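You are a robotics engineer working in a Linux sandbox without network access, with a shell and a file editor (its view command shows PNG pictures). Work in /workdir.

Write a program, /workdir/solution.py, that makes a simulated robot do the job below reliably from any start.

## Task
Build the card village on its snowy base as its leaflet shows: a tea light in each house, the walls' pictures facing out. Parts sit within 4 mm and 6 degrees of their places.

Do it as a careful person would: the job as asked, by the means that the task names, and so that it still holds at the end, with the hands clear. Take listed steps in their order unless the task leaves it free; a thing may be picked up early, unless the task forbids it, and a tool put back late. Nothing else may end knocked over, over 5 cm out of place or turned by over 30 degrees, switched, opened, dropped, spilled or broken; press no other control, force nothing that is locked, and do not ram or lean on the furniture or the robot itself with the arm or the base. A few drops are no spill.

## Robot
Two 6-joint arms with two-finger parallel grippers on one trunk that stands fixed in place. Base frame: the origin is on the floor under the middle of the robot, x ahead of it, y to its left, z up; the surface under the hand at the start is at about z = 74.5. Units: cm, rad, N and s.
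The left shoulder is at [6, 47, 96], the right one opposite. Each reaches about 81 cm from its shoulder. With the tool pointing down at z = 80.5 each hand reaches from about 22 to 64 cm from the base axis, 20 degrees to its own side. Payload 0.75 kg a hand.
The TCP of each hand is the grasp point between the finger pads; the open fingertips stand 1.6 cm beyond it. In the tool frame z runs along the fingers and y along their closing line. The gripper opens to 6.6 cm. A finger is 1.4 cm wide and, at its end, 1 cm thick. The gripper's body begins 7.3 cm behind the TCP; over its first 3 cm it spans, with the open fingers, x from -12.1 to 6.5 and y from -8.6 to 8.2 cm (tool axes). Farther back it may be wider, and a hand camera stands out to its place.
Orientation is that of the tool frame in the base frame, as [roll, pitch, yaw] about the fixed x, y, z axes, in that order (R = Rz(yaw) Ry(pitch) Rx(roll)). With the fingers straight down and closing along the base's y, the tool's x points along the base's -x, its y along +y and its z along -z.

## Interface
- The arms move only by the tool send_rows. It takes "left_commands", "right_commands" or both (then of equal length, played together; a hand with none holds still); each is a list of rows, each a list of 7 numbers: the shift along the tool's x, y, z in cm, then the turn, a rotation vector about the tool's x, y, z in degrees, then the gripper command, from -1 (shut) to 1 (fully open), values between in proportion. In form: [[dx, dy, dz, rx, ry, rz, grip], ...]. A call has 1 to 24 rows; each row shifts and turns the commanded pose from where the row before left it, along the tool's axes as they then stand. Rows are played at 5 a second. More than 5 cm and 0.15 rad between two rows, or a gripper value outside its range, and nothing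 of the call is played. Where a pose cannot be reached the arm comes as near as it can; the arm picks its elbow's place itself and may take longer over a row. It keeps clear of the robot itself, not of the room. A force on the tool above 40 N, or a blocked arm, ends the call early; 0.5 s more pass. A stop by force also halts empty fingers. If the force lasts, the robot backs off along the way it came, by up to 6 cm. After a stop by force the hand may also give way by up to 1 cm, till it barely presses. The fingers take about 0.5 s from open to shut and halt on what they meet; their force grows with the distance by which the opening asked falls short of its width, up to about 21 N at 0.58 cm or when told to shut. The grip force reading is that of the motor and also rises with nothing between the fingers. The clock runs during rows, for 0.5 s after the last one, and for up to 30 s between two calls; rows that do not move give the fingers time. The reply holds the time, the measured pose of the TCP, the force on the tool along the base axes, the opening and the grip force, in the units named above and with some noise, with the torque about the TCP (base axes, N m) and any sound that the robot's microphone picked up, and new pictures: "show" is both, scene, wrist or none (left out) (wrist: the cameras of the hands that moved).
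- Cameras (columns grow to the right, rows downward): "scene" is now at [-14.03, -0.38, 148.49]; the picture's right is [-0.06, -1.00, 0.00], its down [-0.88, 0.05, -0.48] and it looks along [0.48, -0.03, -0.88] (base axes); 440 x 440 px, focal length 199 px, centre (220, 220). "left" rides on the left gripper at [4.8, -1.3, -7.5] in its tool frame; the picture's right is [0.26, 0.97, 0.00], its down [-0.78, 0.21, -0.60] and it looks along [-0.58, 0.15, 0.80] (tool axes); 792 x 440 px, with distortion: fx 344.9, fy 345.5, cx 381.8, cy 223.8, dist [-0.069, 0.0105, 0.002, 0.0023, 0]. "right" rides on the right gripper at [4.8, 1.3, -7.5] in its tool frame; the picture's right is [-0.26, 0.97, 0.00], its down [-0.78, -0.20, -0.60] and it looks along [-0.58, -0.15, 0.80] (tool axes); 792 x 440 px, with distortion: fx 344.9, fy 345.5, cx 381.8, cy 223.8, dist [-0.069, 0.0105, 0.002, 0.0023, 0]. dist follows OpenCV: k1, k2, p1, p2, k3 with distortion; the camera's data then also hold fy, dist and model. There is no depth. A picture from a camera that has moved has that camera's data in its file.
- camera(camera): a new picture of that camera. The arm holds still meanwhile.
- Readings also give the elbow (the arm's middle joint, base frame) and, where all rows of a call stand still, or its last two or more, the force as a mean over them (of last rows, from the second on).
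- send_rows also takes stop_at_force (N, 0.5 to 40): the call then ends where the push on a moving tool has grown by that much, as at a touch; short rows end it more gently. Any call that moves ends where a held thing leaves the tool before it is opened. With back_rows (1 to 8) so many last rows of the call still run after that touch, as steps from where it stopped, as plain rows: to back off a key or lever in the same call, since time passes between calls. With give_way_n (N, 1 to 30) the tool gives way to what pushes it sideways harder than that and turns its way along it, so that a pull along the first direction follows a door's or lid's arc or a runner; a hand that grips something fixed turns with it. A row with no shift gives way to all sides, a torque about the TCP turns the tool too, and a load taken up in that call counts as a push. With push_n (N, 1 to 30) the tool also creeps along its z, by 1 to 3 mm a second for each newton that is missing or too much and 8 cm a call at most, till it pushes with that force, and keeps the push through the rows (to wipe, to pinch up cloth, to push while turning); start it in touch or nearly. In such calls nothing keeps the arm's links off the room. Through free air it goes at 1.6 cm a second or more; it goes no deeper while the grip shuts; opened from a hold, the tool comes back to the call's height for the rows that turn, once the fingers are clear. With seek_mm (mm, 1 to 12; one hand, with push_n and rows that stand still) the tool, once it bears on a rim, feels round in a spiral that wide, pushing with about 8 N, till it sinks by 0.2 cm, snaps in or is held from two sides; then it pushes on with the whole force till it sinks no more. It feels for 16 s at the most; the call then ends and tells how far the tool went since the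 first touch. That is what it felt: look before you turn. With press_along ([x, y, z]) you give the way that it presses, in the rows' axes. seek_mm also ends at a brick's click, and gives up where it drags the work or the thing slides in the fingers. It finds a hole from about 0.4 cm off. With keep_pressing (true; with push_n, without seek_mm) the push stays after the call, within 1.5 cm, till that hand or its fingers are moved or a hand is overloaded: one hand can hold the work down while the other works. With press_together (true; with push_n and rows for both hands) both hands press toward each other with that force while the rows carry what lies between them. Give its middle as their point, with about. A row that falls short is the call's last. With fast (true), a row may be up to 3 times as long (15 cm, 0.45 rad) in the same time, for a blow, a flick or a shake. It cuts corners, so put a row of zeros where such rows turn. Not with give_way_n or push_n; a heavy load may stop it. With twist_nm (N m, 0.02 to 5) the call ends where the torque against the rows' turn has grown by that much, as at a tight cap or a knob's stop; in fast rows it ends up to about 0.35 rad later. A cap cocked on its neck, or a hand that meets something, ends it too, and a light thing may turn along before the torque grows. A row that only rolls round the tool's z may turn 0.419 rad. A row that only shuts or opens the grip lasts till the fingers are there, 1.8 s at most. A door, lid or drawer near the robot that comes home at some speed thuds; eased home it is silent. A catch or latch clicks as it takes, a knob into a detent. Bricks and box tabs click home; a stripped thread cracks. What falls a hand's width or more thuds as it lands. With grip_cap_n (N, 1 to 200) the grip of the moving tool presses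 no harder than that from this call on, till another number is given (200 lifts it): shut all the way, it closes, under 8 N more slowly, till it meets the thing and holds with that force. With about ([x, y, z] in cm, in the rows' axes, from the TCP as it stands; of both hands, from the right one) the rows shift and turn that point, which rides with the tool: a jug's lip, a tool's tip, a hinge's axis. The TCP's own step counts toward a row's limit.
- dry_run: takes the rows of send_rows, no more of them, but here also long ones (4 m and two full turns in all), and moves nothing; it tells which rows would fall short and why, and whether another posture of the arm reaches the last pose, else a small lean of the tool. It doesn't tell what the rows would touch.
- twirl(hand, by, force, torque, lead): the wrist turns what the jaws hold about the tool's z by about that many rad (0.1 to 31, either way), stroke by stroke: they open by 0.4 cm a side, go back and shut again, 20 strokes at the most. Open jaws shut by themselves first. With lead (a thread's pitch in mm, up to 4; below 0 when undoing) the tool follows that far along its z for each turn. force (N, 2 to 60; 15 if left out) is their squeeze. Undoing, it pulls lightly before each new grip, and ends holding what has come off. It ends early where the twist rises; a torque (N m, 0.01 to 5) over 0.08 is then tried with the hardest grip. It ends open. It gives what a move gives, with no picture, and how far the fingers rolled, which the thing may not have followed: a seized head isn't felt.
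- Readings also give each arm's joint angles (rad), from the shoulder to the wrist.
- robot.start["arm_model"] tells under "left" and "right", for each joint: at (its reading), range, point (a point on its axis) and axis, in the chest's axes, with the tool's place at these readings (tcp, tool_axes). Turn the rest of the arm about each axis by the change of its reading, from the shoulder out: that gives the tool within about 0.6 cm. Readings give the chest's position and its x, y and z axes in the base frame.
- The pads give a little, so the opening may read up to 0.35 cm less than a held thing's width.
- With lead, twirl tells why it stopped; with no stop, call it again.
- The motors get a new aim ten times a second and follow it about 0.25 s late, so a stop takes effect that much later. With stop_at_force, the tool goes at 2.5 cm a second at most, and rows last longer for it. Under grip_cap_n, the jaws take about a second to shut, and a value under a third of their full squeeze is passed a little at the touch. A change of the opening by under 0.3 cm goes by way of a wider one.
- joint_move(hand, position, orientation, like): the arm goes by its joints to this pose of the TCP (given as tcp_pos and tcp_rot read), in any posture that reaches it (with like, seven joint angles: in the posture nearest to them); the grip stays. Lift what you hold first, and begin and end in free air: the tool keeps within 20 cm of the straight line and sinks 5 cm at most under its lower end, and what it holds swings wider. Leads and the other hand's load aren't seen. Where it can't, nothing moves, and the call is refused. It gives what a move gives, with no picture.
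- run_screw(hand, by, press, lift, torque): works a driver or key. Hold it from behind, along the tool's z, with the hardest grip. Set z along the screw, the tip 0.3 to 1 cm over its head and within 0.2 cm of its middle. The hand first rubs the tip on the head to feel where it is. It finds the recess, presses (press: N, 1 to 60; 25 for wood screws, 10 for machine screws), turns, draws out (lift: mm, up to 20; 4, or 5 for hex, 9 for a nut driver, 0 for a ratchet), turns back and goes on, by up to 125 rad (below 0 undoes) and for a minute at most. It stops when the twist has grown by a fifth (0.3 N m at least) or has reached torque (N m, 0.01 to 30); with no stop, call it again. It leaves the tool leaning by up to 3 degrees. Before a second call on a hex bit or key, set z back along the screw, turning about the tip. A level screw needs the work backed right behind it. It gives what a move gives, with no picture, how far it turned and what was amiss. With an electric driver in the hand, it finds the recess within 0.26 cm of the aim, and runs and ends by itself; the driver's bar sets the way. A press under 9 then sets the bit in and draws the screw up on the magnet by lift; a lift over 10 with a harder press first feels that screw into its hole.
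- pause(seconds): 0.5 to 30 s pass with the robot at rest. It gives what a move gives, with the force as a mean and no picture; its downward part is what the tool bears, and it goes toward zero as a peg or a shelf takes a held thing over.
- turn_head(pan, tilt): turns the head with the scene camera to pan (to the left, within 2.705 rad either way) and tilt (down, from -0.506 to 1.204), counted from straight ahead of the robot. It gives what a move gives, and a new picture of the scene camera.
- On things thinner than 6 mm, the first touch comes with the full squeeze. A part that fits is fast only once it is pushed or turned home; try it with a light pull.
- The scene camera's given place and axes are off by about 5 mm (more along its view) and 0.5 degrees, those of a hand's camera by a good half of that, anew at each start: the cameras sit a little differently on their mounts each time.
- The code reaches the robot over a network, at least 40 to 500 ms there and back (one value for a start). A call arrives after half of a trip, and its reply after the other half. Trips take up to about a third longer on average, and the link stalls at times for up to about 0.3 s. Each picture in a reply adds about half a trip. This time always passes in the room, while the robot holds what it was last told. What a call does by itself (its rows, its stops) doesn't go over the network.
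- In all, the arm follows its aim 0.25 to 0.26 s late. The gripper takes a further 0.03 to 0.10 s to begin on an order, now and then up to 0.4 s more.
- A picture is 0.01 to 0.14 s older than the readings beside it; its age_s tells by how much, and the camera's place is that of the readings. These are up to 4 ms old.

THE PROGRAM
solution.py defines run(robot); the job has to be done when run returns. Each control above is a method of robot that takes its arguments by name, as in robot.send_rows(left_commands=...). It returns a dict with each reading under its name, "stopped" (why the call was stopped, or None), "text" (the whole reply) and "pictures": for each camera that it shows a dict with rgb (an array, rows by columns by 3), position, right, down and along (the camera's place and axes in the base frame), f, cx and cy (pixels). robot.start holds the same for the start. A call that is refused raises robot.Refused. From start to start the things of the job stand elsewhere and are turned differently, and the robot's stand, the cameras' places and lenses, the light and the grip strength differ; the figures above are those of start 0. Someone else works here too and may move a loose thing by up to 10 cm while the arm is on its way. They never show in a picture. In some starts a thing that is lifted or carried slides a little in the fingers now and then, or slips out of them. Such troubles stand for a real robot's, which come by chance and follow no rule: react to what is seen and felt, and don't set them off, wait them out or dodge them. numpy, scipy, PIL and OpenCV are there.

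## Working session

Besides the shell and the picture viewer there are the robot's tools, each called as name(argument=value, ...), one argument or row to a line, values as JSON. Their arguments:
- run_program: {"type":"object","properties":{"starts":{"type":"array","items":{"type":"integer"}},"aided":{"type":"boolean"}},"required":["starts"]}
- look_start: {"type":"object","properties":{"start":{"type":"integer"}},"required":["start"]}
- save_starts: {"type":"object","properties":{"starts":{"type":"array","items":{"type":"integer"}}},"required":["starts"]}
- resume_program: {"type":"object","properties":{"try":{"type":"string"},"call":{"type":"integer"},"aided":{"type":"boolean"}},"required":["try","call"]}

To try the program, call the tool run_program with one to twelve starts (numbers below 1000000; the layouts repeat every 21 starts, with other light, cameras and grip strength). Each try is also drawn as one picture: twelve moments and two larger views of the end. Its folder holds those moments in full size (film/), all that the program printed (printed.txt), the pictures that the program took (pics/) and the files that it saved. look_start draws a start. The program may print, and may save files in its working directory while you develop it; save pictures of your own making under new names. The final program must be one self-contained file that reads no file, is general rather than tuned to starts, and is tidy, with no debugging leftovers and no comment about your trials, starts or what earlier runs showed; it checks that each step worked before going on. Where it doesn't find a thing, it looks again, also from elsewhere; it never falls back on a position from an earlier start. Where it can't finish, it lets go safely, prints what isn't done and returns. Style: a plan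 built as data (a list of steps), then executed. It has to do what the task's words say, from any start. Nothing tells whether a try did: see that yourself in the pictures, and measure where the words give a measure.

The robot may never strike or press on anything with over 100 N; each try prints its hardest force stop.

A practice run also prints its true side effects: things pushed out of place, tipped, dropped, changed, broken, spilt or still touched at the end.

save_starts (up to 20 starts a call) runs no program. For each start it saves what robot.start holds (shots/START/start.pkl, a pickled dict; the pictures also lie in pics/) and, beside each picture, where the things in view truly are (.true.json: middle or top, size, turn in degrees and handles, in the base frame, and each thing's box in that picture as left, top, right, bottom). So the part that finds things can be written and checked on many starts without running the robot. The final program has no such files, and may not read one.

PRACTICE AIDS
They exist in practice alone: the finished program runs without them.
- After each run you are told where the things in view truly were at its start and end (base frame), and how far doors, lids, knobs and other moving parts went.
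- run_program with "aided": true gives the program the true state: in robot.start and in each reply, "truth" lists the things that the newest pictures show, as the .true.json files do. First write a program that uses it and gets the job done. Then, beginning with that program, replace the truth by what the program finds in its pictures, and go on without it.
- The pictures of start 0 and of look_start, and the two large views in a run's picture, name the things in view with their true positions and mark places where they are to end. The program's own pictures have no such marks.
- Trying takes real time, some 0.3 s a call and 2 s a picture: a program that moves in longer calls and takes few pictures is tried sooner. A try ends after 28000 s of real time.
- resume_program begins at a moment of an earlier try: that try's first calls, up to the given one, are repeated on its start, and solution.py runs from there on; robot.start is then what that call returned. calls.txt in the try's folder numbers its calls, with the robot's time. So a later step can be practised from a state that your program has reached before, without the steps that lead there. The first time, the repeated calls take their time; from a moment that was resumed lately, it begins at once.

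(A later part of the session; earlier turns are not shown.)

```bash
cd /workdir && cat src/g_route.py
```

```text
# ---------------------------------------------------------------- grips, places and routes

Grip = collections.namedtuple("Grip", "pose width price")       # the tool in a part's frame
Visit = collections.namedtuple("Visit", "price place")          # how a hand serves a place
Leg = collections.namedtuple("Leg", "arm grip pick put")
Move = collections.namedtuple("Move", "job part price")
SPARE = 1.3         # how much wider than a part the fingers open
HOVER = 0.45        # how far above the mouth of its place a part is lined up
BACK = 5.0          # how far a hand stands back before it takes a part


@functools.lru_cache(None)
def grips(kind, colour):
    """The ways to hold a part, with the tool tilted about the line that the fingers close along."""
    found, eaves = [], EAVES.get(colour, 0)
    for tilt in range(-70, 71, 5):
        sine, tool = np.sin(tilt * DEG), turn(Y, -tilt)
        if kind == "light":
            choices = [(shift(0.5 * sine, 0, 0.6 + 0.7 * abs(sine)) @ tool @ shift(z=1.6), 3.8, 0),
                       (shift(0.4 * sine, 0, 1.95 + 0.7 * abs(sine)) @ tool @ shift(z=1.6), 0.9, 1.2)]
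        elif kind == "roof":
            choices = [(turn(Z, side) @ shift(0.4 * sine, 0, tips + 0.3 * abs(sine)) @ tool @ shift(z=1.6), 1.7, 0)
                       for side, tips in ((0, 4.45), (90, 4.2))]
        else:
            spots = {"window": [(x, eaves - 0.4) for x in (-1.6, -0.8, 0, 1.5)], "short": [(0, 4.6)], "tall": [(0, 7.9)]}
            choices = [(shift(-np.sign(tilt) * x, 0, z) @ tool @ shift(z=back) @ turn(Z, flip), CARD, 0.1 * abs(x) + 0.5 * back)
                       for x, z in spots.get(kind, [(0, eaves + 1.5), (1.5, eaves + 0.6)])
                       for back in (0, 0.7) for flip in ((0, 180) if colour else (0,))]
        found += [Grip(pose @ DOWN, width, price + (tilt / 70) ** 2) for pose, width, price in choices]
    return found


@functools.lru_cache(None)
def edge_grips(kind, colour):
    """The ways to hold a lying card across its width, with a corner of each fingertip down on the table."""
    width, eaves = 5.5 if kind == "window" else 6.2, EAVES.get(colour, 0)
    rows = {"short": [(2.4, 4.3)], "tall": [(2.4, 4.4), (4.4, 3.4)]}.get(kind, [(eaves - 1, width), (eaves / 2, width)])
    found = []
    for (z, width), side, way, tilt in itertools.product(rows, (90, 270), (-1, 1), (35, 40, 45, 50, 55, 60, 70, 80, 90, 105, 120)):
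        cosine, sine = 0.68 * np.cos(tilt * DEG), 0.68 * np.sin(tilt * DEG)
        tip = turn(Z, side) @ shift(way * (0.25 - abs(cosine)), 0, z - sine * np.sign(90 - tilt))
        found.append(Grip(tip @ turn(Y, -way * tilt) @ shift(z=1.6) @ DOWN, width, 0.5))
    return found


class Part(Body):
    """A piece of the village. Unless a hand holds it, it stands at a place; once that is the right one, it has a job."""

    def __init__(self, kind, colour, place):
        super().__init__(f"{colour} {kind}" if colour else kind, place.pose, part_shape(kind, colour))
        self.kind, self.colour, self.place, self.job = kind, colour, place, None
        self.lean, self.sure = 0.0, False       # how it leans in a slot of the base, and whether that was seen since the last touch

    @property
    def grips(self):
        return grips(self.kind, self.colour) + (edge_grips(self.kind, self.colour) if self.toppled else [])

    @property
    def turns(self):
        """The turns about its upright that leave it looking the same."""
        return range(0, 360, 15 if self.kind == "light" else 360 if self.colour else 180)


class Place:
    """Where a part can stand, on a board or on the table; the height of its mouth, and of the stops on the way down to that."""

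    def __init__(self, board, offset, slot=None, mouth=TAB, stops=(2.6,)):
        self.board, self.offset, self.slot, self.mouth, self.stops = board, offset, slot, mouth, stops

    @property
    def pose(self):
        return self.board.pose @ self.offset if self.board else self.offset

    def above(self, height):
        return shift(z=height) @ self.pose

    def moved(self, change):
        return Place(self.board, self.offset @ change, self.slot, self.mouth, self.stops)


def on_table(pose):
    return Place(None, pose, mouth=0.3 if pose[2, 2] > 0.9 else 0)


def rack_places(rack):
    """What stands in the rack at first, and where."""
    for y, (first, names) in RACK_ROWS.items():
        for index, name in enumerate(names.split(", ")):
            colour, _, kind = name.rpartition(" ")
            yield kind, colour or None, Place(rack, shift(first + RACK_PITCH * index, y, -TAB * (kind == "tall")), kind)


class Job:
    """One place of the leaflet that is to be filled."""

    def __init__(self, base, task, lean, needs):
        self.task, (self.kind, self.house), self.place = task, task[:2], village_place(base, *task)
        self.lean, self.needs = lean, needs

    def takes(self, part):
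        return part.kind == self.kind and part.colour in (None, self.house) and not part.job


def village_place(base, kind, house, side=0):
    """Where the leaflet puts a part."""
    plot, lawn, eaves = shift(*PLOTS[house]), shift(*LAWNS[house]), EAVES[house]
    if kind == "light":
        return Place(base, plot, mouth=0.4)
    if kind == "roof":
        return Place(base, plot @ shift(z=eaves - 0.49), mouth=0, stops=(4.5, 1.5))
    if kind == "short":
        return Place(base, lawn, kind)
    if kind == "tall":
        return Place(base, lawn @ turn(Z, 90), mouth=3.0, stops=(7.6, 6.5, 5.0))
    stops = (eaves + 2.6, eaves + 1.2, 3.2) if kind == "window" else (2.6,)
    return Place(base, plot @ turn(Z, side) @ shift(y=-WALL_OFFSET), kind, TAB, stops)


class Router(Bench):
    """Works out with which hand and grip each part gets from where it is to where it belongs."""

    def __init__(self, robot):
        super().__init__(robot)
        self.mishaps = []       # hand poses at which something has gone wrong
        self.nerve = 0          # how often the margins have been cut for want of a route
        self.rack_home, self.first_places = None, []        # where the rack and the loose parts stood at first

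    def wariness(self, arm, pose):
        return sum(np.exp(-np.dot(apart(pose, bad), (0.3, 0.04)) ** 2) for culprit, bad in self.mishaps if culprit is arm)

    def visits(self, part, place, choices, points, only=None, onward=np.eye(4)):
        """The best visit to a place for each arm and grip that can make one, and can also follow a move onward from there."""
        poses, best = np.array([grip.pose for grip in choices]), {}
        points = points[np.linalg.norm(points - place.pose[:3, 3] - 12 * Z, axis=1) < 30]
        for arm, spot in itertools.product(self.arms, [place.moved(turn(Z, angle)) for angle in part.turns]):
            tools = np.array([spot.pose @ poses, spot.pose @ poses @ shift(z=-BACK)]
                             + [spot.above(stop) @ poses for stop in spot.stops] + [onward @ spot.pose @ poses])
            q, ease = arm.postures(tools)
            ease, jump = ease.min(0), np.ptp(np.nan_to_num(q), axis=0).max(-1)
            for index in np.flatnonzero((ease > 0.26 - 0.03 * self.nerve) & (jump < 1.6)):
                key, grip = (arm, index), choices[index]
                price = 4 * max(0.6 - ease[index], 0) ** 2 + self.wariness(arm, tools[0, index])
                if (only is not None and key not in only) or (key in best and best[key].price <= price):
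                    continue
                gap = 9
                for stop, tool in enumerate(tools[:-1, index]):
                    hand = hand_shape(arm.side, min(grip.width + SPARE * (stop < 2), OPEN))
                    gap = min(gap, hand.gap(tool, points), headroom(apply(tool, hand.corners), TABLE - 0.6))
                    if gap < 0.3:
                        break
                else:
                    price += 1.5 * max(1.3 - gap, 0) ** 2
                    if key not in best or price < best[key].price:
                        best[key] = Visit(price, spot)
        return best

    def picks(self, part, *gone):
        """The visits by which a standing part can be taken up, once some others are gone."""
        points = [self.obstacles(part, *gone)] + [self.litter] * (part.kind == "light")
        return self.visits(part, part.place, part.grips, np.vstack(points))

    def vacant(self, place, part):
        """Whether no other part stands at a place, except for the half that a fir is to cross."""
        return all(other is part or apart(place.pose, other.pose)[0] > 1 or (other.job and not place.slot) for other in self.parts)

    def clearings(self, part, *ghosts):
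        """Places where the table is bare enough for a part."""
        points = np.vstack([self.obstacles(part), cloud(ghosts)])
        spots = self.first_places + [on_table(self.base.pose @ shift(x, y, -BOARD) @ turn(Z, slant))
                                     for x in (-30, -22, -10, 0, 10, 22, 30) for y in (-12, -5, 2, 12)
                                     for slant in ((0, 45) if part.kind == "roof" else (0,))]
        if part.toppled:
            spots = [on_table(spot.above(CARD / 2) @ turn(Z, heading) @ turn(X, 90) @ shift(z=-3.5) @ turn(Z, face))
                     for spot in spots for heading in range(0, 360, 45) for face in (0, 180)]
        return [spot for spot in spots if apply(spot.pose, part.shape.corners)[:, 0].min() > LEDGE[0] + 6.5
                and part.shape.gap(spot.pose, points) > 0.9 and part.shape.gap(spot.pose, self.litter) > 0.6]

    def stations(self, part, *ghosts):
        """Free places, clear of some ghosts, where a part can be set down to be taken up anew."""
        if part.kind in LOOSE:
            return self.clearings(part, *ghosts)
        slots = [place for _, _, place in rack_places(self.rack)]
        slots += [village_place(self.base, kind, house, side) for house in PLOTS for kind, side in WALL_SIDES + (("short", 0),)]
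        others = np.vstack([self.obstacles(part, self.base, self.rack), cloud(ghosts)])
        return [slot.moved(turn(Z, flip)) for slot in slots for flip in ((0, 180) if part.colour else (0,))
                if 0 <= TAB_WIDTH[slot.slot] - TAB_WIDTH[part.kind] < 1.3
                and part.shape.gap(slot.pose, others) > (-0.02 if slot.slot == part.kind else 0.35)
                and self.vacant(slot, part)]

    def routes(self, part, goals):
        """The price and the legs of the cheapest route to one of some goals with one leg, then with up to two, then three."""
        points, choices = self.obstacles(part), part.grips

        def leg(picks, puts):
            prices = {key: 1 + choices[key[1]].price + picks[key].price + puts[key].price for key in picks if key in puts}
            if not prices:
                return np.inf, []
            key = min(prices, key=prices.get)
            return prices[key], [Leg(key[0], choices[key[1]], picks[key], puts[key])]

        def cheapest(*routes):
            return min(((sum(price for price, _ in legs), [leg for _, one in legs for leg in one]) for legs in routes),
                       key=lambda route: route[0])

        if part.place:
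            first = self.picks(part)
        else:
            arm = self.holder(part)
            first = {(arm, len(choices)): Visit(0, None)}
            choices = choices + [Grip(inverse(arm.hold), round(arm.opening, 1), 0)]
        last = dict(sorted((visit for goal in goals for visit in self.visits(part, goal, choices, points).items()),
                           key=lambda visit: -visit[1].price))
        best = leg(first, last)
        yield best
        stations = (self.clearings if part.toppled else self.stations)(part) if first and last else []
        stops = [self.visits(part, station, choices, points, {*first, *last}) for station in stations]
        starts, ends = [leg(first, stop) for stop in stops], [leg(stop, last) for stop in stops]
        best = cheapest([best], *zip(starts, ends))
        yield best
        stops = [self.visits(part, station, choices, points) for station in stations]
        yield cheapest([best], *((starts[i], leg(stops[i], stops[j]), ends[j])
                                 for i, j in itertools.permutations(range(len(stops)), 2) if starts[i][1] and ends[j][1]))

    def route(self, part, *goals):
        """The price and the legs of a good route; the price is infinite if there is none."""
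        for count, (price, legs) in enumerate(self.routes(part, goals)):
            if price < count + 2.3:
                break
        return price, legs

    @contextlib.contextmanager
    def supposing(self):
        """Lets things be moved in thought, and puts them back."""
        before = [(thing, vars(thing).copy()) for thing in self.things + self.arms]
        try:
            yield
        finally:
            for thing, state in before:
                vars(thing).update(state)

    def stand(self, thing, pose):
        """Takes a thing, with all that is on it, to stand on the table at a pose."""
        for part in self.riders(thing)[1:]:
            part.pose = pose @ inverse(thing.pose) @ part.pose
        thing.pose = pose
        if isinstance(thing, Part):
            thing.place = on_table(pose)

    def schedule(self, jobs, patience):
        """An order for the jobs of one step in which each part has a route: a list of moves, or None."""
        if not jobs:
            return []
        parts = [arm.held for arm in self.arms if arm.held] or self.parts
        prices = {(job, part): self.route(part, job.place)[0] for job in jobs for part in parts
                  if job.takes(part) and self.vacant(job.place, part)}

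        def with_twin(choice):
            rest = [min(price, 12) for (job, part), price in prices.items()
                    if job.takes(choice[1]) and job is not choice[0] and part is not choice[1]]
            return prices[choice] + 0.9 * sum(rest)
        for job, part in sorted((choice for choice in prices if prices[choice] < np.inf), key=with_twin):
            with self.supposing():
                part.place, part.pose, part.job = job.place, job.place.pose, job
                for arm in self.arms:
                    arm.held = None
                moves = self.schedule([other for other in jobs if other is not job], patience)
            if moves is not None:
                return [Move(job, part, prices[job, part])] + moves
            if next(patience, None) is None:
                break
        return None

    def hardship(self, steps):
        """How hard the parts of these steps are to take up, with most weight on the first step."""
        total, gone = 0, []
        for jobs in steps:
            parts = [part for part in self.parts if any(job.takes(part) for job in jobs)]
            for part in parts:
                choices = part.grips
                prices = [visit.price + 0.2 * choices[index].price for (_, index), visit in self.picks(part, *gone).items()]
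                total += (1 if gone else 3) * min([3] + prices)
            gone += parts
        return total

    def in_the_way(self, pose):
        """The loose parts that the rack would meet at a pose."""
        return [part for part in self.grounded[2:] if self.rack.shape.gap(pose, cloud([part])) < 0.7]

    def handier_rack(self, steps):
        """Where the rack, hardly moved from its first place, makes the parts easier to take up; None if nowhere."""
        points = self.obstacles(*self.riders(self.rack), *self.grounded[2:])
        least = min(0.7, self.rack.shape.gap(self.rack.pose, points))
        best, goal = self.hardship(steps) - 0.7, None
        for x, y, angle in itertools.product((0, -1.2, -2.4, -3.6), (-3, -1.5, 0, 1.5, 3), (-10, -5, -2.5, 0, 2.5, 5, 10)):
            pose = shift(x, y) @ self.rack_home @ turn(Z, angle)
            if np.hypot(x, y) < 3.95 and self.rack.shape.gap(pose, points) >= least:
                effort = np.dot(apart(self.rack.pose, pose), (0.08, 0.03)) + 2 * len(self.in_the_way(pose))
                with self.supposing():
                    self.stand(self.rack, pose)
                    best, goal = min((best, goal), (self.hardship(steps) + effort, pose), key=lambda choice: choice[0])
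        return goal
```

```bash
cd /workdir && awk '$1>=520 && $1<=760' runs/028_start154/notes.txt | cut -c1-200 | sed 's/window/w/g; s/red-/r/g; s/blue-/b/g' | head -150; cat dev/harness.py
```

```text
520 leans rw:0.2 bw:-0.0? rdoor:5.8 rw:0.1 bdoor:5.5 rgable:5.4 bgable:5.4
520 load [21 22] [184 200] 0.25
520 hover [0.04 0.07 -0.18 0.53 -0.13 0.14] hold [-0.01 -0.01 0.04 0.18 0.14 0.14]
521 way [-0.01 0.20 0.01 0.59 -0.14 0.25] 0.15
521 settled 0.89 [-0.01 0.20 1.26 0.59 -0.14 0.25]
522 plunged [0.18 -0.02 0.45 -0.22 -0.56 -0.05] 0.19
523 sunk [0.16 -0.01 -0.03 -0.48 -0.68 0.02] 0.11
524 leans rw:0.2 bw:-0.0? rdoor:5.8 rw:0.1 bdoor:5.6 rgable:5.5 bgable:5.5
524 load [20 22] [170 185] 0.25
524 in [0.15 0.01 -0.02 -0.32 -0.67 -0.06]
524 down [0.15 0.01 -0.02 -0.32 -0.67 -0.06] 0.09
527 leans rw:0.2 bw:-0.0? rdoor:5.8 rw:0.1 bdoor:5.5 rgable:5.6 bgable:5.4
527 placed [243 264] [0.06 0.00 -0.03 0.18 0.01 0.02]
527 LEG blue w right [-0.00 0.00 -6.60 0.00 0.00 0.00]
536 leans rw:0.2 bw:-0.0? rdoor:5.8 rw:0.1 bdoor:5.5 rgable:5.6 bgable:5.4
536 before blue w [20 24] 3.60
538 shut 0.19 [0.09 0.06 0.07 -0.41 0.17 -0.06]
539 lifted [-0.07 -0.06 0.01 0.11 0.20 0.43] 0.24
546 leans rw:0.2 bw:0.2 rdoor:5.6 rw:0.1 bdoor:5.6 rgable:5.6 bgable:5.6
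546 load [8 15] [81 101] 0.19
546 hover [0.23 0.07 -0.23 -0.76 -1.24 1.82] hold [0.12 0.00 0.02 -0.58 -1.00 1.70]
547 way [0.07 0.09 -0.08 0.14 -0.16 0.13] 0.06
548 way [0.12 0.04 0.13 0.39 -0.26 -0.21] 0.31
549 leans rw:0.2 bw:0.1 rdoor:5.5 rw:0.3 bdoor:5.5 rgable:5.6 bgable:5.6
549 load [6 17] [37 56] 0.19
550 way [0.02 0.23 0.15 0.33 -0.37 0.27] 0.23
553 settled 0.98 [-0.03 -0.04 1.05 -0.12 -0.01 -0.08]
554 plunged [-0.07 -0.12 0.81 -0.23 0.16 -0.14] 0.45
555 sunk [-0.07 -0.00 0.67 -0.45 0.69 -0.24] 0.65
556 wriggled [-0.15 0.03 0.60 -0.55 0.80 0.40] 0.51
557 leans rw:0.2 bw:0.0 rdoor:5.5 rw:0.3 bdoor:5.5 rgable:5.7 bgable:5.6
557 resight blue w 16 43 50.80 [0.00 0.00 0.00 0.00 0.00 0.00]
557 load [8 17] [8 26] 0.19
557 in [-0.23 0.08 0.63 -0.80 0.78 0.73]
559 leans rw:0.2 bw:0.8 rdoor:5.5 rw:0.3 bdoor:5.5 rgable:5.7 bgable:5.6
559 resight blue w 16 49 50.80 [0.00 0.00 0.00 0.00 0.00 0.00]
559 load [8 19] [8 30] 0.20
560 settled 0.72 [0.10 0.15 1.30 0.83 0.14 0.40]
561 plunged [0.24 -0.18 0.50 0.21 0.57 -0.19] 0.00
562 sunk [0.38 -0.10 0.48 0.21 0.57 -0.30] 0.56
563 wriggled [0.42 0.00 0.44 0.22 0.69 -0.18] 0.44
564 leans rw:0.2 bw:-5.5 rdoor:5.7 rw:0.4 bdoor:5.6 rgable:5.7 bgable:5.6
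564 resight blue w 15 36 49.50 [0.00 0.00 0.00 0.00 0.00 0.00]
564 load [9 17] [6 19] 0.20
564 in [0.02 -0.04 0.69 -0.11 0.56 -0.28]
566 leans rw:0.2 bw:-5.5 rdoor:5.6 rw:0.3 bdoor:5.5 rgable:5.5 bgable:5.6
566 load [7 17] [21 38] 0.20
572 settled 0.84 [0.17 0.00 1.20 -0.44 -0.35 -0.14]
573 plunged [0.24 0.10 0.80 -0.39 -0.47 -0.16] 0.63
574 sunk [0.30 0.16 0.79 -0.66 -0.17 -0.14] 0.93
575 wriggled [0.39 0.16 0.79 -0.94 -0.04 0.15] 0.75
576 leans rw:0.2 bw:-5.5 rdoor:5.6 rw:0.4 bdoor:5.5 rgable:5.5 bgable:5.6
576 load [8 17] [12 17] 0.21
576 in [0.25 0.01 0.83 -1.42 -0.12 0.64]
578 leans rw:0.2 bw:-5.5 rdoor:5.5 rw:0.3 bdoor:5.5 rgable:5.5 bgable:5.6
578 load [7 15] [23 38] 0.20
579 settled 0.96 [0.15 0.02 1.29 0.49 -0.38 -0.79]
580 plunged [-0.08 0.01 0.60 0.21 -0.15 -0.46] 0.43
581 sunk [-0.09 0.06 0.62 -0.06 0.10 -0.33] 0.66
582 wriggled [-0.11 0.08 0.58 -0.28 0.22 0.13] 0.51
583 leans rw:0.2 bw:-5.5 rdoor:5.6 rw:0.3 bdoor:5.5 rgable:5.5 bgable:5.6
583 resight blue w 17 41 52.10 [0.00 0.00 0.00 0.00 -0.00 -0.00]
583 load [8 17] [9 24] 0.20
583 in [-0.21 0.08 0.57 -0.06 0.77 0.89]
585 leans rw:0.2 bw:-5.5 rdoor:5.5 rw:0.3 bdoor:5.5 rgable:5.5 bgable:5.6
585 load [10 17] [22 39] 0.20
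587 settled 0.64 [0.10 0.02 1.29 -0.22 -0.04 -0.53]
588 plunged [0.03 0.02 0.78 -0.39 0.13 -0.48] 0.32
589 sunk [0.02 0.08 0.74 -0.72 0.38 -0.41] 0.77
590 wriggled [-0.02 0.12 0.69 -0.89 0.56 -0.18] 0.62
591 leans rw:0.2 bw:-5.5 rdoor:5.5 rw:0.3 bdoor:5.5 rgable:5.5 bgable:5.6
591 load [9 17] [8 16] 0.20
591 in [-0.12 0.15 0.72 -0.87 0.82 0.04]
593 leans rw:0.2 bw:-5.5 rdoor:5.5 rw:0.3 bdoor:5.4 rgable:5.6 bgable:5.6
593 load [10 18] [20 35] 0.20
594 settled 0.44 [0.09 0.03 1.27 0.36 0.09 -0.34]
595 plunged [-0.12 0.03 0.71 0.08 0.38 -0.12] 0.38
596 sunk [-0.17 0.09 0.63 -0.30 0.74 -0.05] 0.61
597 wriggled [-0.23 0.07 0.29 -0.70 0.92 0.63] 0.19
598 leans rw:0.2 bw:-5.5 rdoor:5.5 rw:0.4 bdoor:5.5 rgable:5.6 bgable:5.6
598 resight blue w 14 38 48.20 [0.00 0.00 0.00 0.00 -0.00 0.00]
598 load [8 17] [6 21] 0.20
598 in [-0.22 0.07 0.27 -0.61 0.89 1.31]
598 down [-0.22 0.07 0.27 -0.61 0.89 1.31] 0.17
607 pinched blue w 0 0.66 [-0.34 -0.03 -0.25 0.60 0.58 -0.44] 0.58
610 leans rw:0.2 bw:-5.4 rdoor:5.5 rw:0.2 bdoor:5.6 rgable:5.5 bw:-0.1 bgable:5.6?
610 placed [34 45] [-0.01 0.01 -0.00 -0.10 -0.01 -0.01]
610 DONE blue w
610 PLUMB red door left 5.52 0 [-0.00 0.00 -7.20 0.00 0.00 0.00]
618 leans rw:0.0 bw:-5.0 rdoor:5.5 rw:0.2 bdoor:5.6 rgable:5.4 bw:-0.1 bgable:5.6?
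618 before red door [38 40] 4.80
621 pinched red door 0 0.63 [-0.05 -0.15 0.21 0.23 0.17 0.37] 0.60
628 pinched red door 0 0.84 [-0.05 0.01 -0.07 -0.16 -0.53 0.35] 0.61
631 leans rw:0.1 bw:-4.9 rdoor:0.1 rw:0.2? bdoor:5.6 rgable:5.4 bw:-0.1 bgable:5.6?
631 plumbed
631 PLUMB blue door right 5.57 0 [-0.00 0.00 -9.20 0.00 0.00 0.00]
640 leans rw:0.1 bw:-5.3 rdoor:0.1 rw:0.2? bdoor:5.4 rgable:5.4 bw:-0.2 bgable:5.6?
640 before blue door [72 75] 5.10
644 pinched blue door 0 0.39 [-0.03 -0.12 0.03 -0.16 0.02 0.14] 0.53
647 leans rw:0.1 bw:-5.4 rdoor:0.1 rw:0.2? bdoor:0.0 rgable:5.4 bw:-0.2? bgable:5.6?
647 plumbed
647 PLUMB red gable left 5.45 0 [-0.00 0.00 -7.20 0.00 0.00 0.00]
656 leans rw:0.1 bw:-5.4 rdoor:0.1 rw:0.1 bdoor:0.0 rgable:5.4 bw:-0.2? bgable:5.6?
656 before red gable [36 40] 4.80
660 pinched red gable 0 0.64 [0.02 0.01 0.29 0.09 0.12 -0.04] 0.59
663 leans rw:0.1? bw:-5.4? rdoor:0.1? rw:0.1 bdoor:0.0 rgable:-0.0 bw:-0.2? bgable:5.6?
663 plumbed
667 leans rw:0.9 bw:-5.4? rdoor:0.1? rw:0.1 bdoor:0.0 rgable:-0.0 bw:-0.2? bgable:5.6?
667 examined red w [100 127]
670 leans rw:0.9 bw:-5.0 rdoor:0.0 rw:0.1 bdoor:0.0 rgable:0.0 bw:-0.2? bgable:5.6?
670 examined blue w [155 184]
670 PLUMB blue w right -5.01 0 [0.06 0.00 -7.30 7.85 -0.00 -179.83]
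679 leans rw:-0.4 bw:-5.2 rdoor:-0.1 rw:0.1 bdoor:-0.0 rgable:0.0 bw:-0.2? bgable:5.6?
679 before blue w [71 83] 4.40
686 pinched blue w 0 0.35 [0.08 -0.06 0.15 0.16 -0.26 -0.53] 0.52
689 leans rw:-0.4 bw:0.1 rdoor:-0.1 rw:0.1 bdoor:-0.1 rgable:0.0 bw:-0.2? bgable:5.6?
689 plumbed
693 leans rw:-0.4 bw:0.1 rdoor:-0.1 rw:0.1 bdoor:-0.1 rgable:0.0 bw:0.5 bgable:5.6?
693 examined blue w [169 186]
697 leans rw:-0.4 bw:0.1 rdoor:-0.0 rw:0.1 bdoor:-0.1 rgable:0.1 bw:0.1 bgable:5.6?
697 examined blue gable [19 167]
700 leans rw:-0.4 bw:0.1 rdoor:-0.1 rw:0.4 bdoor:-0.1 rgable:0.0 bw:0.3 bgable:5.6?
700 examined blue gable [22 168]
700 placed [22 168] [-0.03 0.00 0.00 5.05 -0.02 -0.01]
700 resight blue gable 22 168 58.60 [0.00 0.00 0.00 0.00 0.00 0.00]
708 leans rw:-0.4 bw:0.1 rdoor:-0.1 rw:0.1 bdoor:-0.1 rgable:0.1 bw:0.3 bgable:5.6?
708 examined blue gable [7 136]
708 placed [7 136] [-0.06 -0.00 0.00 5.70 -0.05 -0.01]
708 resight blue gable 7 136 39.10 [0.00 0.00 0.00 0.00 0.00 0.00]
708 TROUBLE the blue gable has fallen
715 leans rw:-0.4 bw:0.1 rdoor:0.3 rw:0.3 bdoor:0.2 rgable:0.1 bw:0.3
715 candidate blue gable 1.32 16 163 [41.12 -4.75 76.46] [-0.11 -0.94 0.33]
715 candidate blue gable 1.33 7 109 [31.40 -6.56 75.15] [-0.08 -0.86 0.50]
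715 candidate blue gable 1.19 13 122 [28.70 12.31 76.59] [-0.07 -0.80 0.59]
715 candidate blue gable 1.55 23 127 [40.07 -0.43 76.77] [-0.16 -0.72 0.68]
715 candidate blue gable 1.15 31 134 [39.93 -12.07 75.10] [0.04 -0.86 0.51]
715 candidate blue gable 1.34 7 128 [29.95 0.43 75.18] [0.03 -0.75 0.66]
715 candidate blue gable 1.16 33 114 [41.92 -9.64 75.07] [0.12 -0.94 0.33]
715 candidate blue gable 1.39 13 130 [40.60 -0.83 76.45] [0.08 -0.92 0.38]
715 candidate blue gable 1.20 17 98 [37.31 3.54 76.05] [0.00 1.00 -0.00]
715 candidate blue gable 1.20 19 101 [37.42 3.55 76.05] [0.00 -1.00 0.00]
715 candidate blue gable 1.20 0 15 [33.39 -2.86 74.65] [-0.00 1.00 -0.00]
715 candidate blue gable 1.20 0 15 [33.28 -2.69 74.65] [0.00 -1.00 0.00]
715 candidate blue gable 1.20 12 49 [41.38 10.99 76.05] [-0.00 1.00 -0.00]
715 candidate blue gable 1.20 10 55 [39.59 12.01 76.05] [-0.00 -1.00 -0.00]
715 candidate blue gable 1.17 3 9 [40.55 12.52 76.05] [-0.00 1.00 -0.00]
715 candidate blue gable 1.17 3 69 [41.14 11.17 76.05] [-0.00 -1.00 -0.00]
719 leans rw:-0.4 bw:-0.0 rdoor:0.3 rw:0.0 bdoor:0.2 rgable:0.2 bw:0.3
719 candidate blue gable 1.38 29 255 [29.66 1.18 75.35] [0.24 -0.85 0.48]
719 candidate blue gable 1.56 27 250 [41.06 -0.45 76.88] [-0.28 -0.76 0.58]


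import pickle, time, os, io, resource, traceback
from PIL import Image
np.set_printoptions(suppress=True, precision=2, linewidth=200)
def overlay(edges, k=2):
    im = cv2.resize(np.clip(edges.view.image,0,255).astype(np.uint8), None, fx=k, fy=k, interpolation=cv2.INTER_CUBIC)
    e, _, pts = edges.errors(); px = edges.view.pixels(pts)
    for p, w, x in zip(px, edges.weight, e):
        c = (0,255,0) if w > 0 and abs(x) < 1 else (255,255,0) if w > 0 else (255,0,255)
        cv2.circle(im, tuple(int(round(v*16)) for v in (p+0.5)*k-0.5), 16, c, -1, cv2.LINE_AA, 4)
    return im[::-1, ::-1] if edges.view.size[0] > 500 else im
CLOCK=dict(pic=0,move=0,t0=time.time()); MOVES=[]; LOG=[None]
def say(*w):
    if LOG[0] is None: LOG[0]=open('notes.txt','w')
    print(*w,file=LOG[0],flush=True)
class Spy:
    def __init__(s, robot, n=0): s.r, s.n, s.start, s.Refused, s.log, s.last = robot, n, robot.start, robot.Refused, [], robot.start
    def __getattr__(s, name):
        if name.startswith('__'): raise AttributeError(name)
        f = getattr(s.r, name)
        def g(**kw):
            t=time.time(); out = f(**kw); CLOCK['pic' if out.get('pictures') else 'move']+=time.time()-t; s.n += 1; s.last = out
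            s.log.append((s.n, name, kw, {k: v for k, v in out.items() if k not in ('pictures', 'text')}))
            for l in out['text'].split('\n'):
                if not l.startswith(('left_', 'right_', 'clock', 'chest', 'head pan')) and 'joints allow' not in l and l.strip() and name != 'camera' and name != 'turn_head': say('   !', s.n, l[:200])
            return out
        return g
def fmt(w):
    if isinstance(w, (tuple, list, np.ndarray)):
        if len(w) and isinstance(w[0], (tuple, list)): return ' '.join(map(fmt,w))
        try: return '[' + ' '.join(str(x) if isinstance(x,(int,np.integer)) else f'{float(x):.2f}' for x in w) + ']'
        except Exception: return str(w)
    return f'{w:.2f}' if isinstance(w, (float, np.floating)) else str(w)
def note(self, *words, sets=None):
    say(self.robot.n, *map(fmt, words))
    for i, e in enumerate(sets or []):
        Image.fromarray(np.ascontiguousarray(overlay(e))).save(f'o{self.robot.n:04d}_{i}.jpg', quality=85)
Bench.note = note
_play=Arm.play
def play(self, aims, **o):
    q,a=self.q,self.aim
    try: _play(self, aims, **o)
    finally: MOVES.append((self.robot.n,self.side,q,a,np.array(aims),self.q,self.lead.copy()))
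Arm.play=play
PNG={}
class P(pickle.Pickler):
    def persistent_id(s, o):
        if isinstance(o, Spy): return 'robot'
        if isinstance(o, Shape): return 'shape'
        if isinstance(o, np.ndarray) and o.ndim==3 and o.size>300000:
            if o.dtype!=np.uint8: return 'shape'
            if id(o) not in PNG:
                if len(PNG)>40: PNG.pop(next(iter(PNG)))
                PNG[id(o)]=o,cv2.imencode('.png',o,[cv2.IMWRITE_PNG_COMPRESSION,1])[1].tobytes()
            return PNG[id(o)][1]
        if isinstance(o, type) and globals().get(o.__name__) is o and o.__module__ != 'builtins' and not hasattr(collections,o.__name__): return o.__name__
def keep(b, name=None):
    with open(name or f'state{b.robot.n:04d}.pkl', 'wb') as f: P(f).dump(b)
def restore(path, robot):
    class U(pickle.Unpickler):
        def persistent_load(s, pid):
            if isinstance(pid,bytes): return cv2.imdecode(np.frombuffer(pid,np.uint8),1)
            return robot if pid == 'robot' else None if pid=='shape' else globals()[pid]
    b=U(open(path, 'rb')).load()
    if b.base: b.base.shape=base_shape()
    if b.rack: b.rack.shape=rack_shape()
    for p in b.parts:
        p.shape=part_shape(p.kind,p.colour); vars(p).setdefault('lean',0.0); vars(p).setdefault('sure',False); vars(p).setdefault('toppled',False)
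        if p.place and not hasattr(p.place,'stops'): p.place.stops=(2.6,)
    vars(b).setdefault('suspects',{}); vars(b).setdefault('plumbings',collections.Counter()); vars(b).setdefault('litter',np.zeros((0,3))); vars(b).setdefault('first_places',[])
    for a in b.arms:
        if len(a.errors)==15: a.errors=np.insert(a.errors,9,np.zeros(3))
        a.forearm.shape=forearm_shape(); a.refresh()
    for v in getattr(b,'views',[])+getattr(b,'latest',[]):
        v.__dict__.pop('image',None)
        for x in v.arms: x.shape=forearm_shape() if 'forearm' in x.name else hand_shape(x.name.split()[0],6.6)
    return b
_shoot=Bench.shoot
def shoot(self,*arms):
    views=_shoot(self,*arms); self.shot=arms; v,l,r=self.views,getattr(self,'latest',[]),getattr(self,'relief',None); self.views=self.latest=[]; self.relief=None
    keep(self,f'look{self.robot.n:04d}.pkl'); self.views,self.latest,self.relief=v,l,r; return views
Bench.shoot=shoot
def dump(b):
    print('calls',b.robot.n,'real',round(time.time()-CLOCK['t0']),'pic',round(CLOCK['pic']),'move',round(CLOCK['move']),'cpu',round(time.process_time()),'MB',resource.getrusage(0).ru_maxrss//1024)
    pickle.dump(b.robot.log, open('log.pkl', 'wb')); pickle.dump(MOVES,open('moves.pkl','wb'))
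```

```bash
cd /workdir && ls runs/028_start154/o0{546,549,557,564,583,598,610,618,640,697,700,708}* ; cat dev/sh.py; python dev/sh.py 2 0.5 - runs/028_start154/o0{549_1,598_1,610_0,610_1,697_0,700_0}.jpg
```

```text
runs/028_start154/o0546_0.jpg
runs/028_start154/o0546_1.jpg
runs/028_start154/o0549_0.jpg
runs/028_start154/o0549_1.jpg
runs/028_start154/o0557_0.jpg
runs/028_start154/o0557_1.jpg
runs/028_start154/o0564_0.jpg
runs/028_start154/o0564_1.jpg
runs/028_start154/o0583_0.jpg
runs/028_start154/o0583_1.jpg
runs/028_start154/o0598_0.jpg
runs/028_start154/o0598_1.jpg
runs/028_start154/o0610_0.jpg
runs/028_start154/o0610_1.jpg
runs/028_start154/o0618_0.jpg
runs/028_start154/o0640_0.jpg
runs/028_start154/o0697_0.jpg
runs/028_start154/o0700_0.jpg
runs/028_start154/o0708_0.jpg
import sys, numpy as np
from PIL import Image
# sh.py cols scale crop(x0,y0,x1,y1 or -) files...
cols, scale, crop, files = int(sys.argv[1]), float(sys.argv[2]), sys.argv[3], sys.argv[4:]
ims=[]
for f in files:
    im=Image.open(f).convert('RGB')
    if f.endswith(('left.png','right.png')): im=im.rotate(180).resize((1584,880),Image.LANCZOS)
    if crop!='-': im=im.crop(tuple(map(int,crop.split(','))))
    ims.append(im.resize((int(im.size[0]*scale),int(im.size[1]*scale)),Image.LANCZOS))
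w,h=max(i.size[0] for i in ims),max(i.size[1] for i in ims)
W=Image.new('RGB',(cols*w,((len(ims)+cols-1)//cols)*h))
for i,im in enumerate(ims): W.paste(im,((i%cols)*w,(i//cols)*h))
W.save('/workdir/tmp/b.png')
```

View /workdir/tmp/b.png

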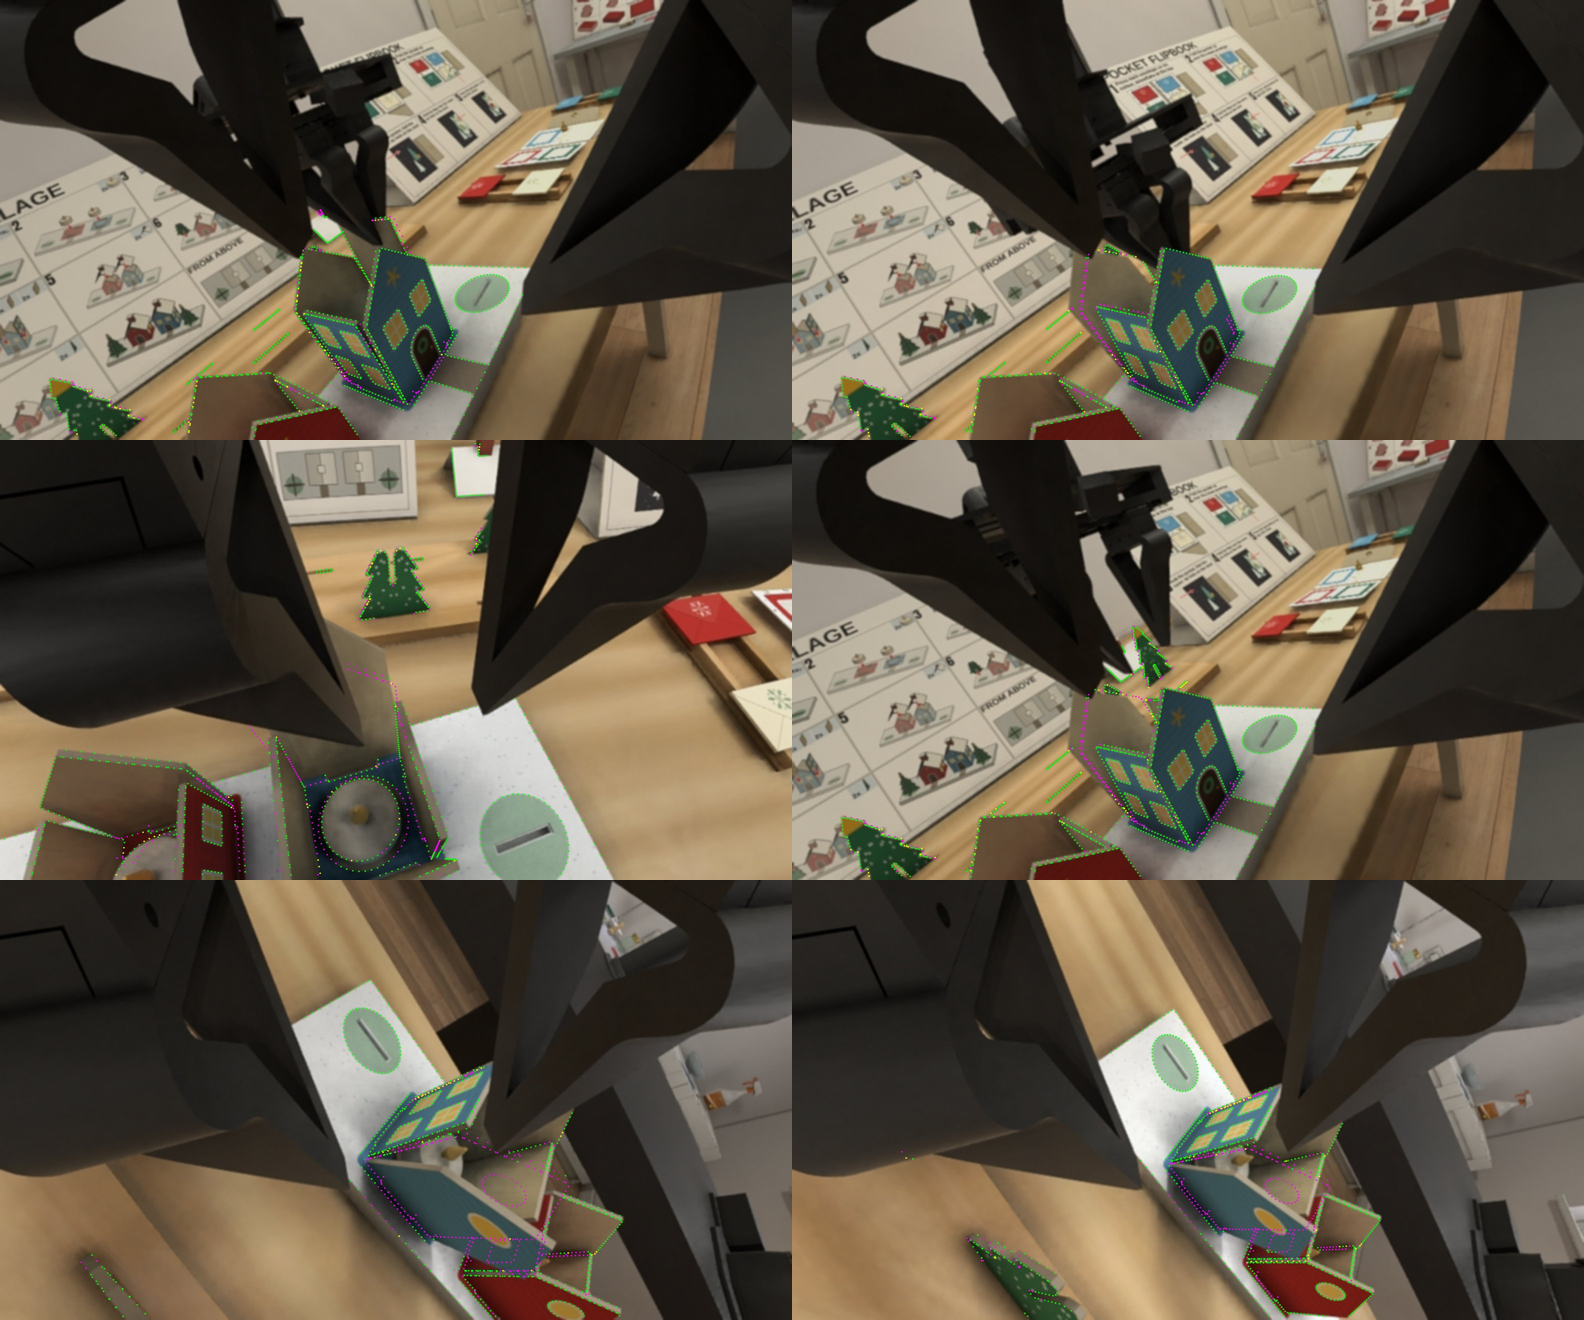

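```bash
cd /workdir && python dev/sh.py 4 1 450,300,950,880 runs/028_start154/o0{546_1,549_1,557_1,559_1,564_1,566_1,576_1,578_1,583_1,585_1,591_1,593_1}.jpg
```

```text
(no output)
```

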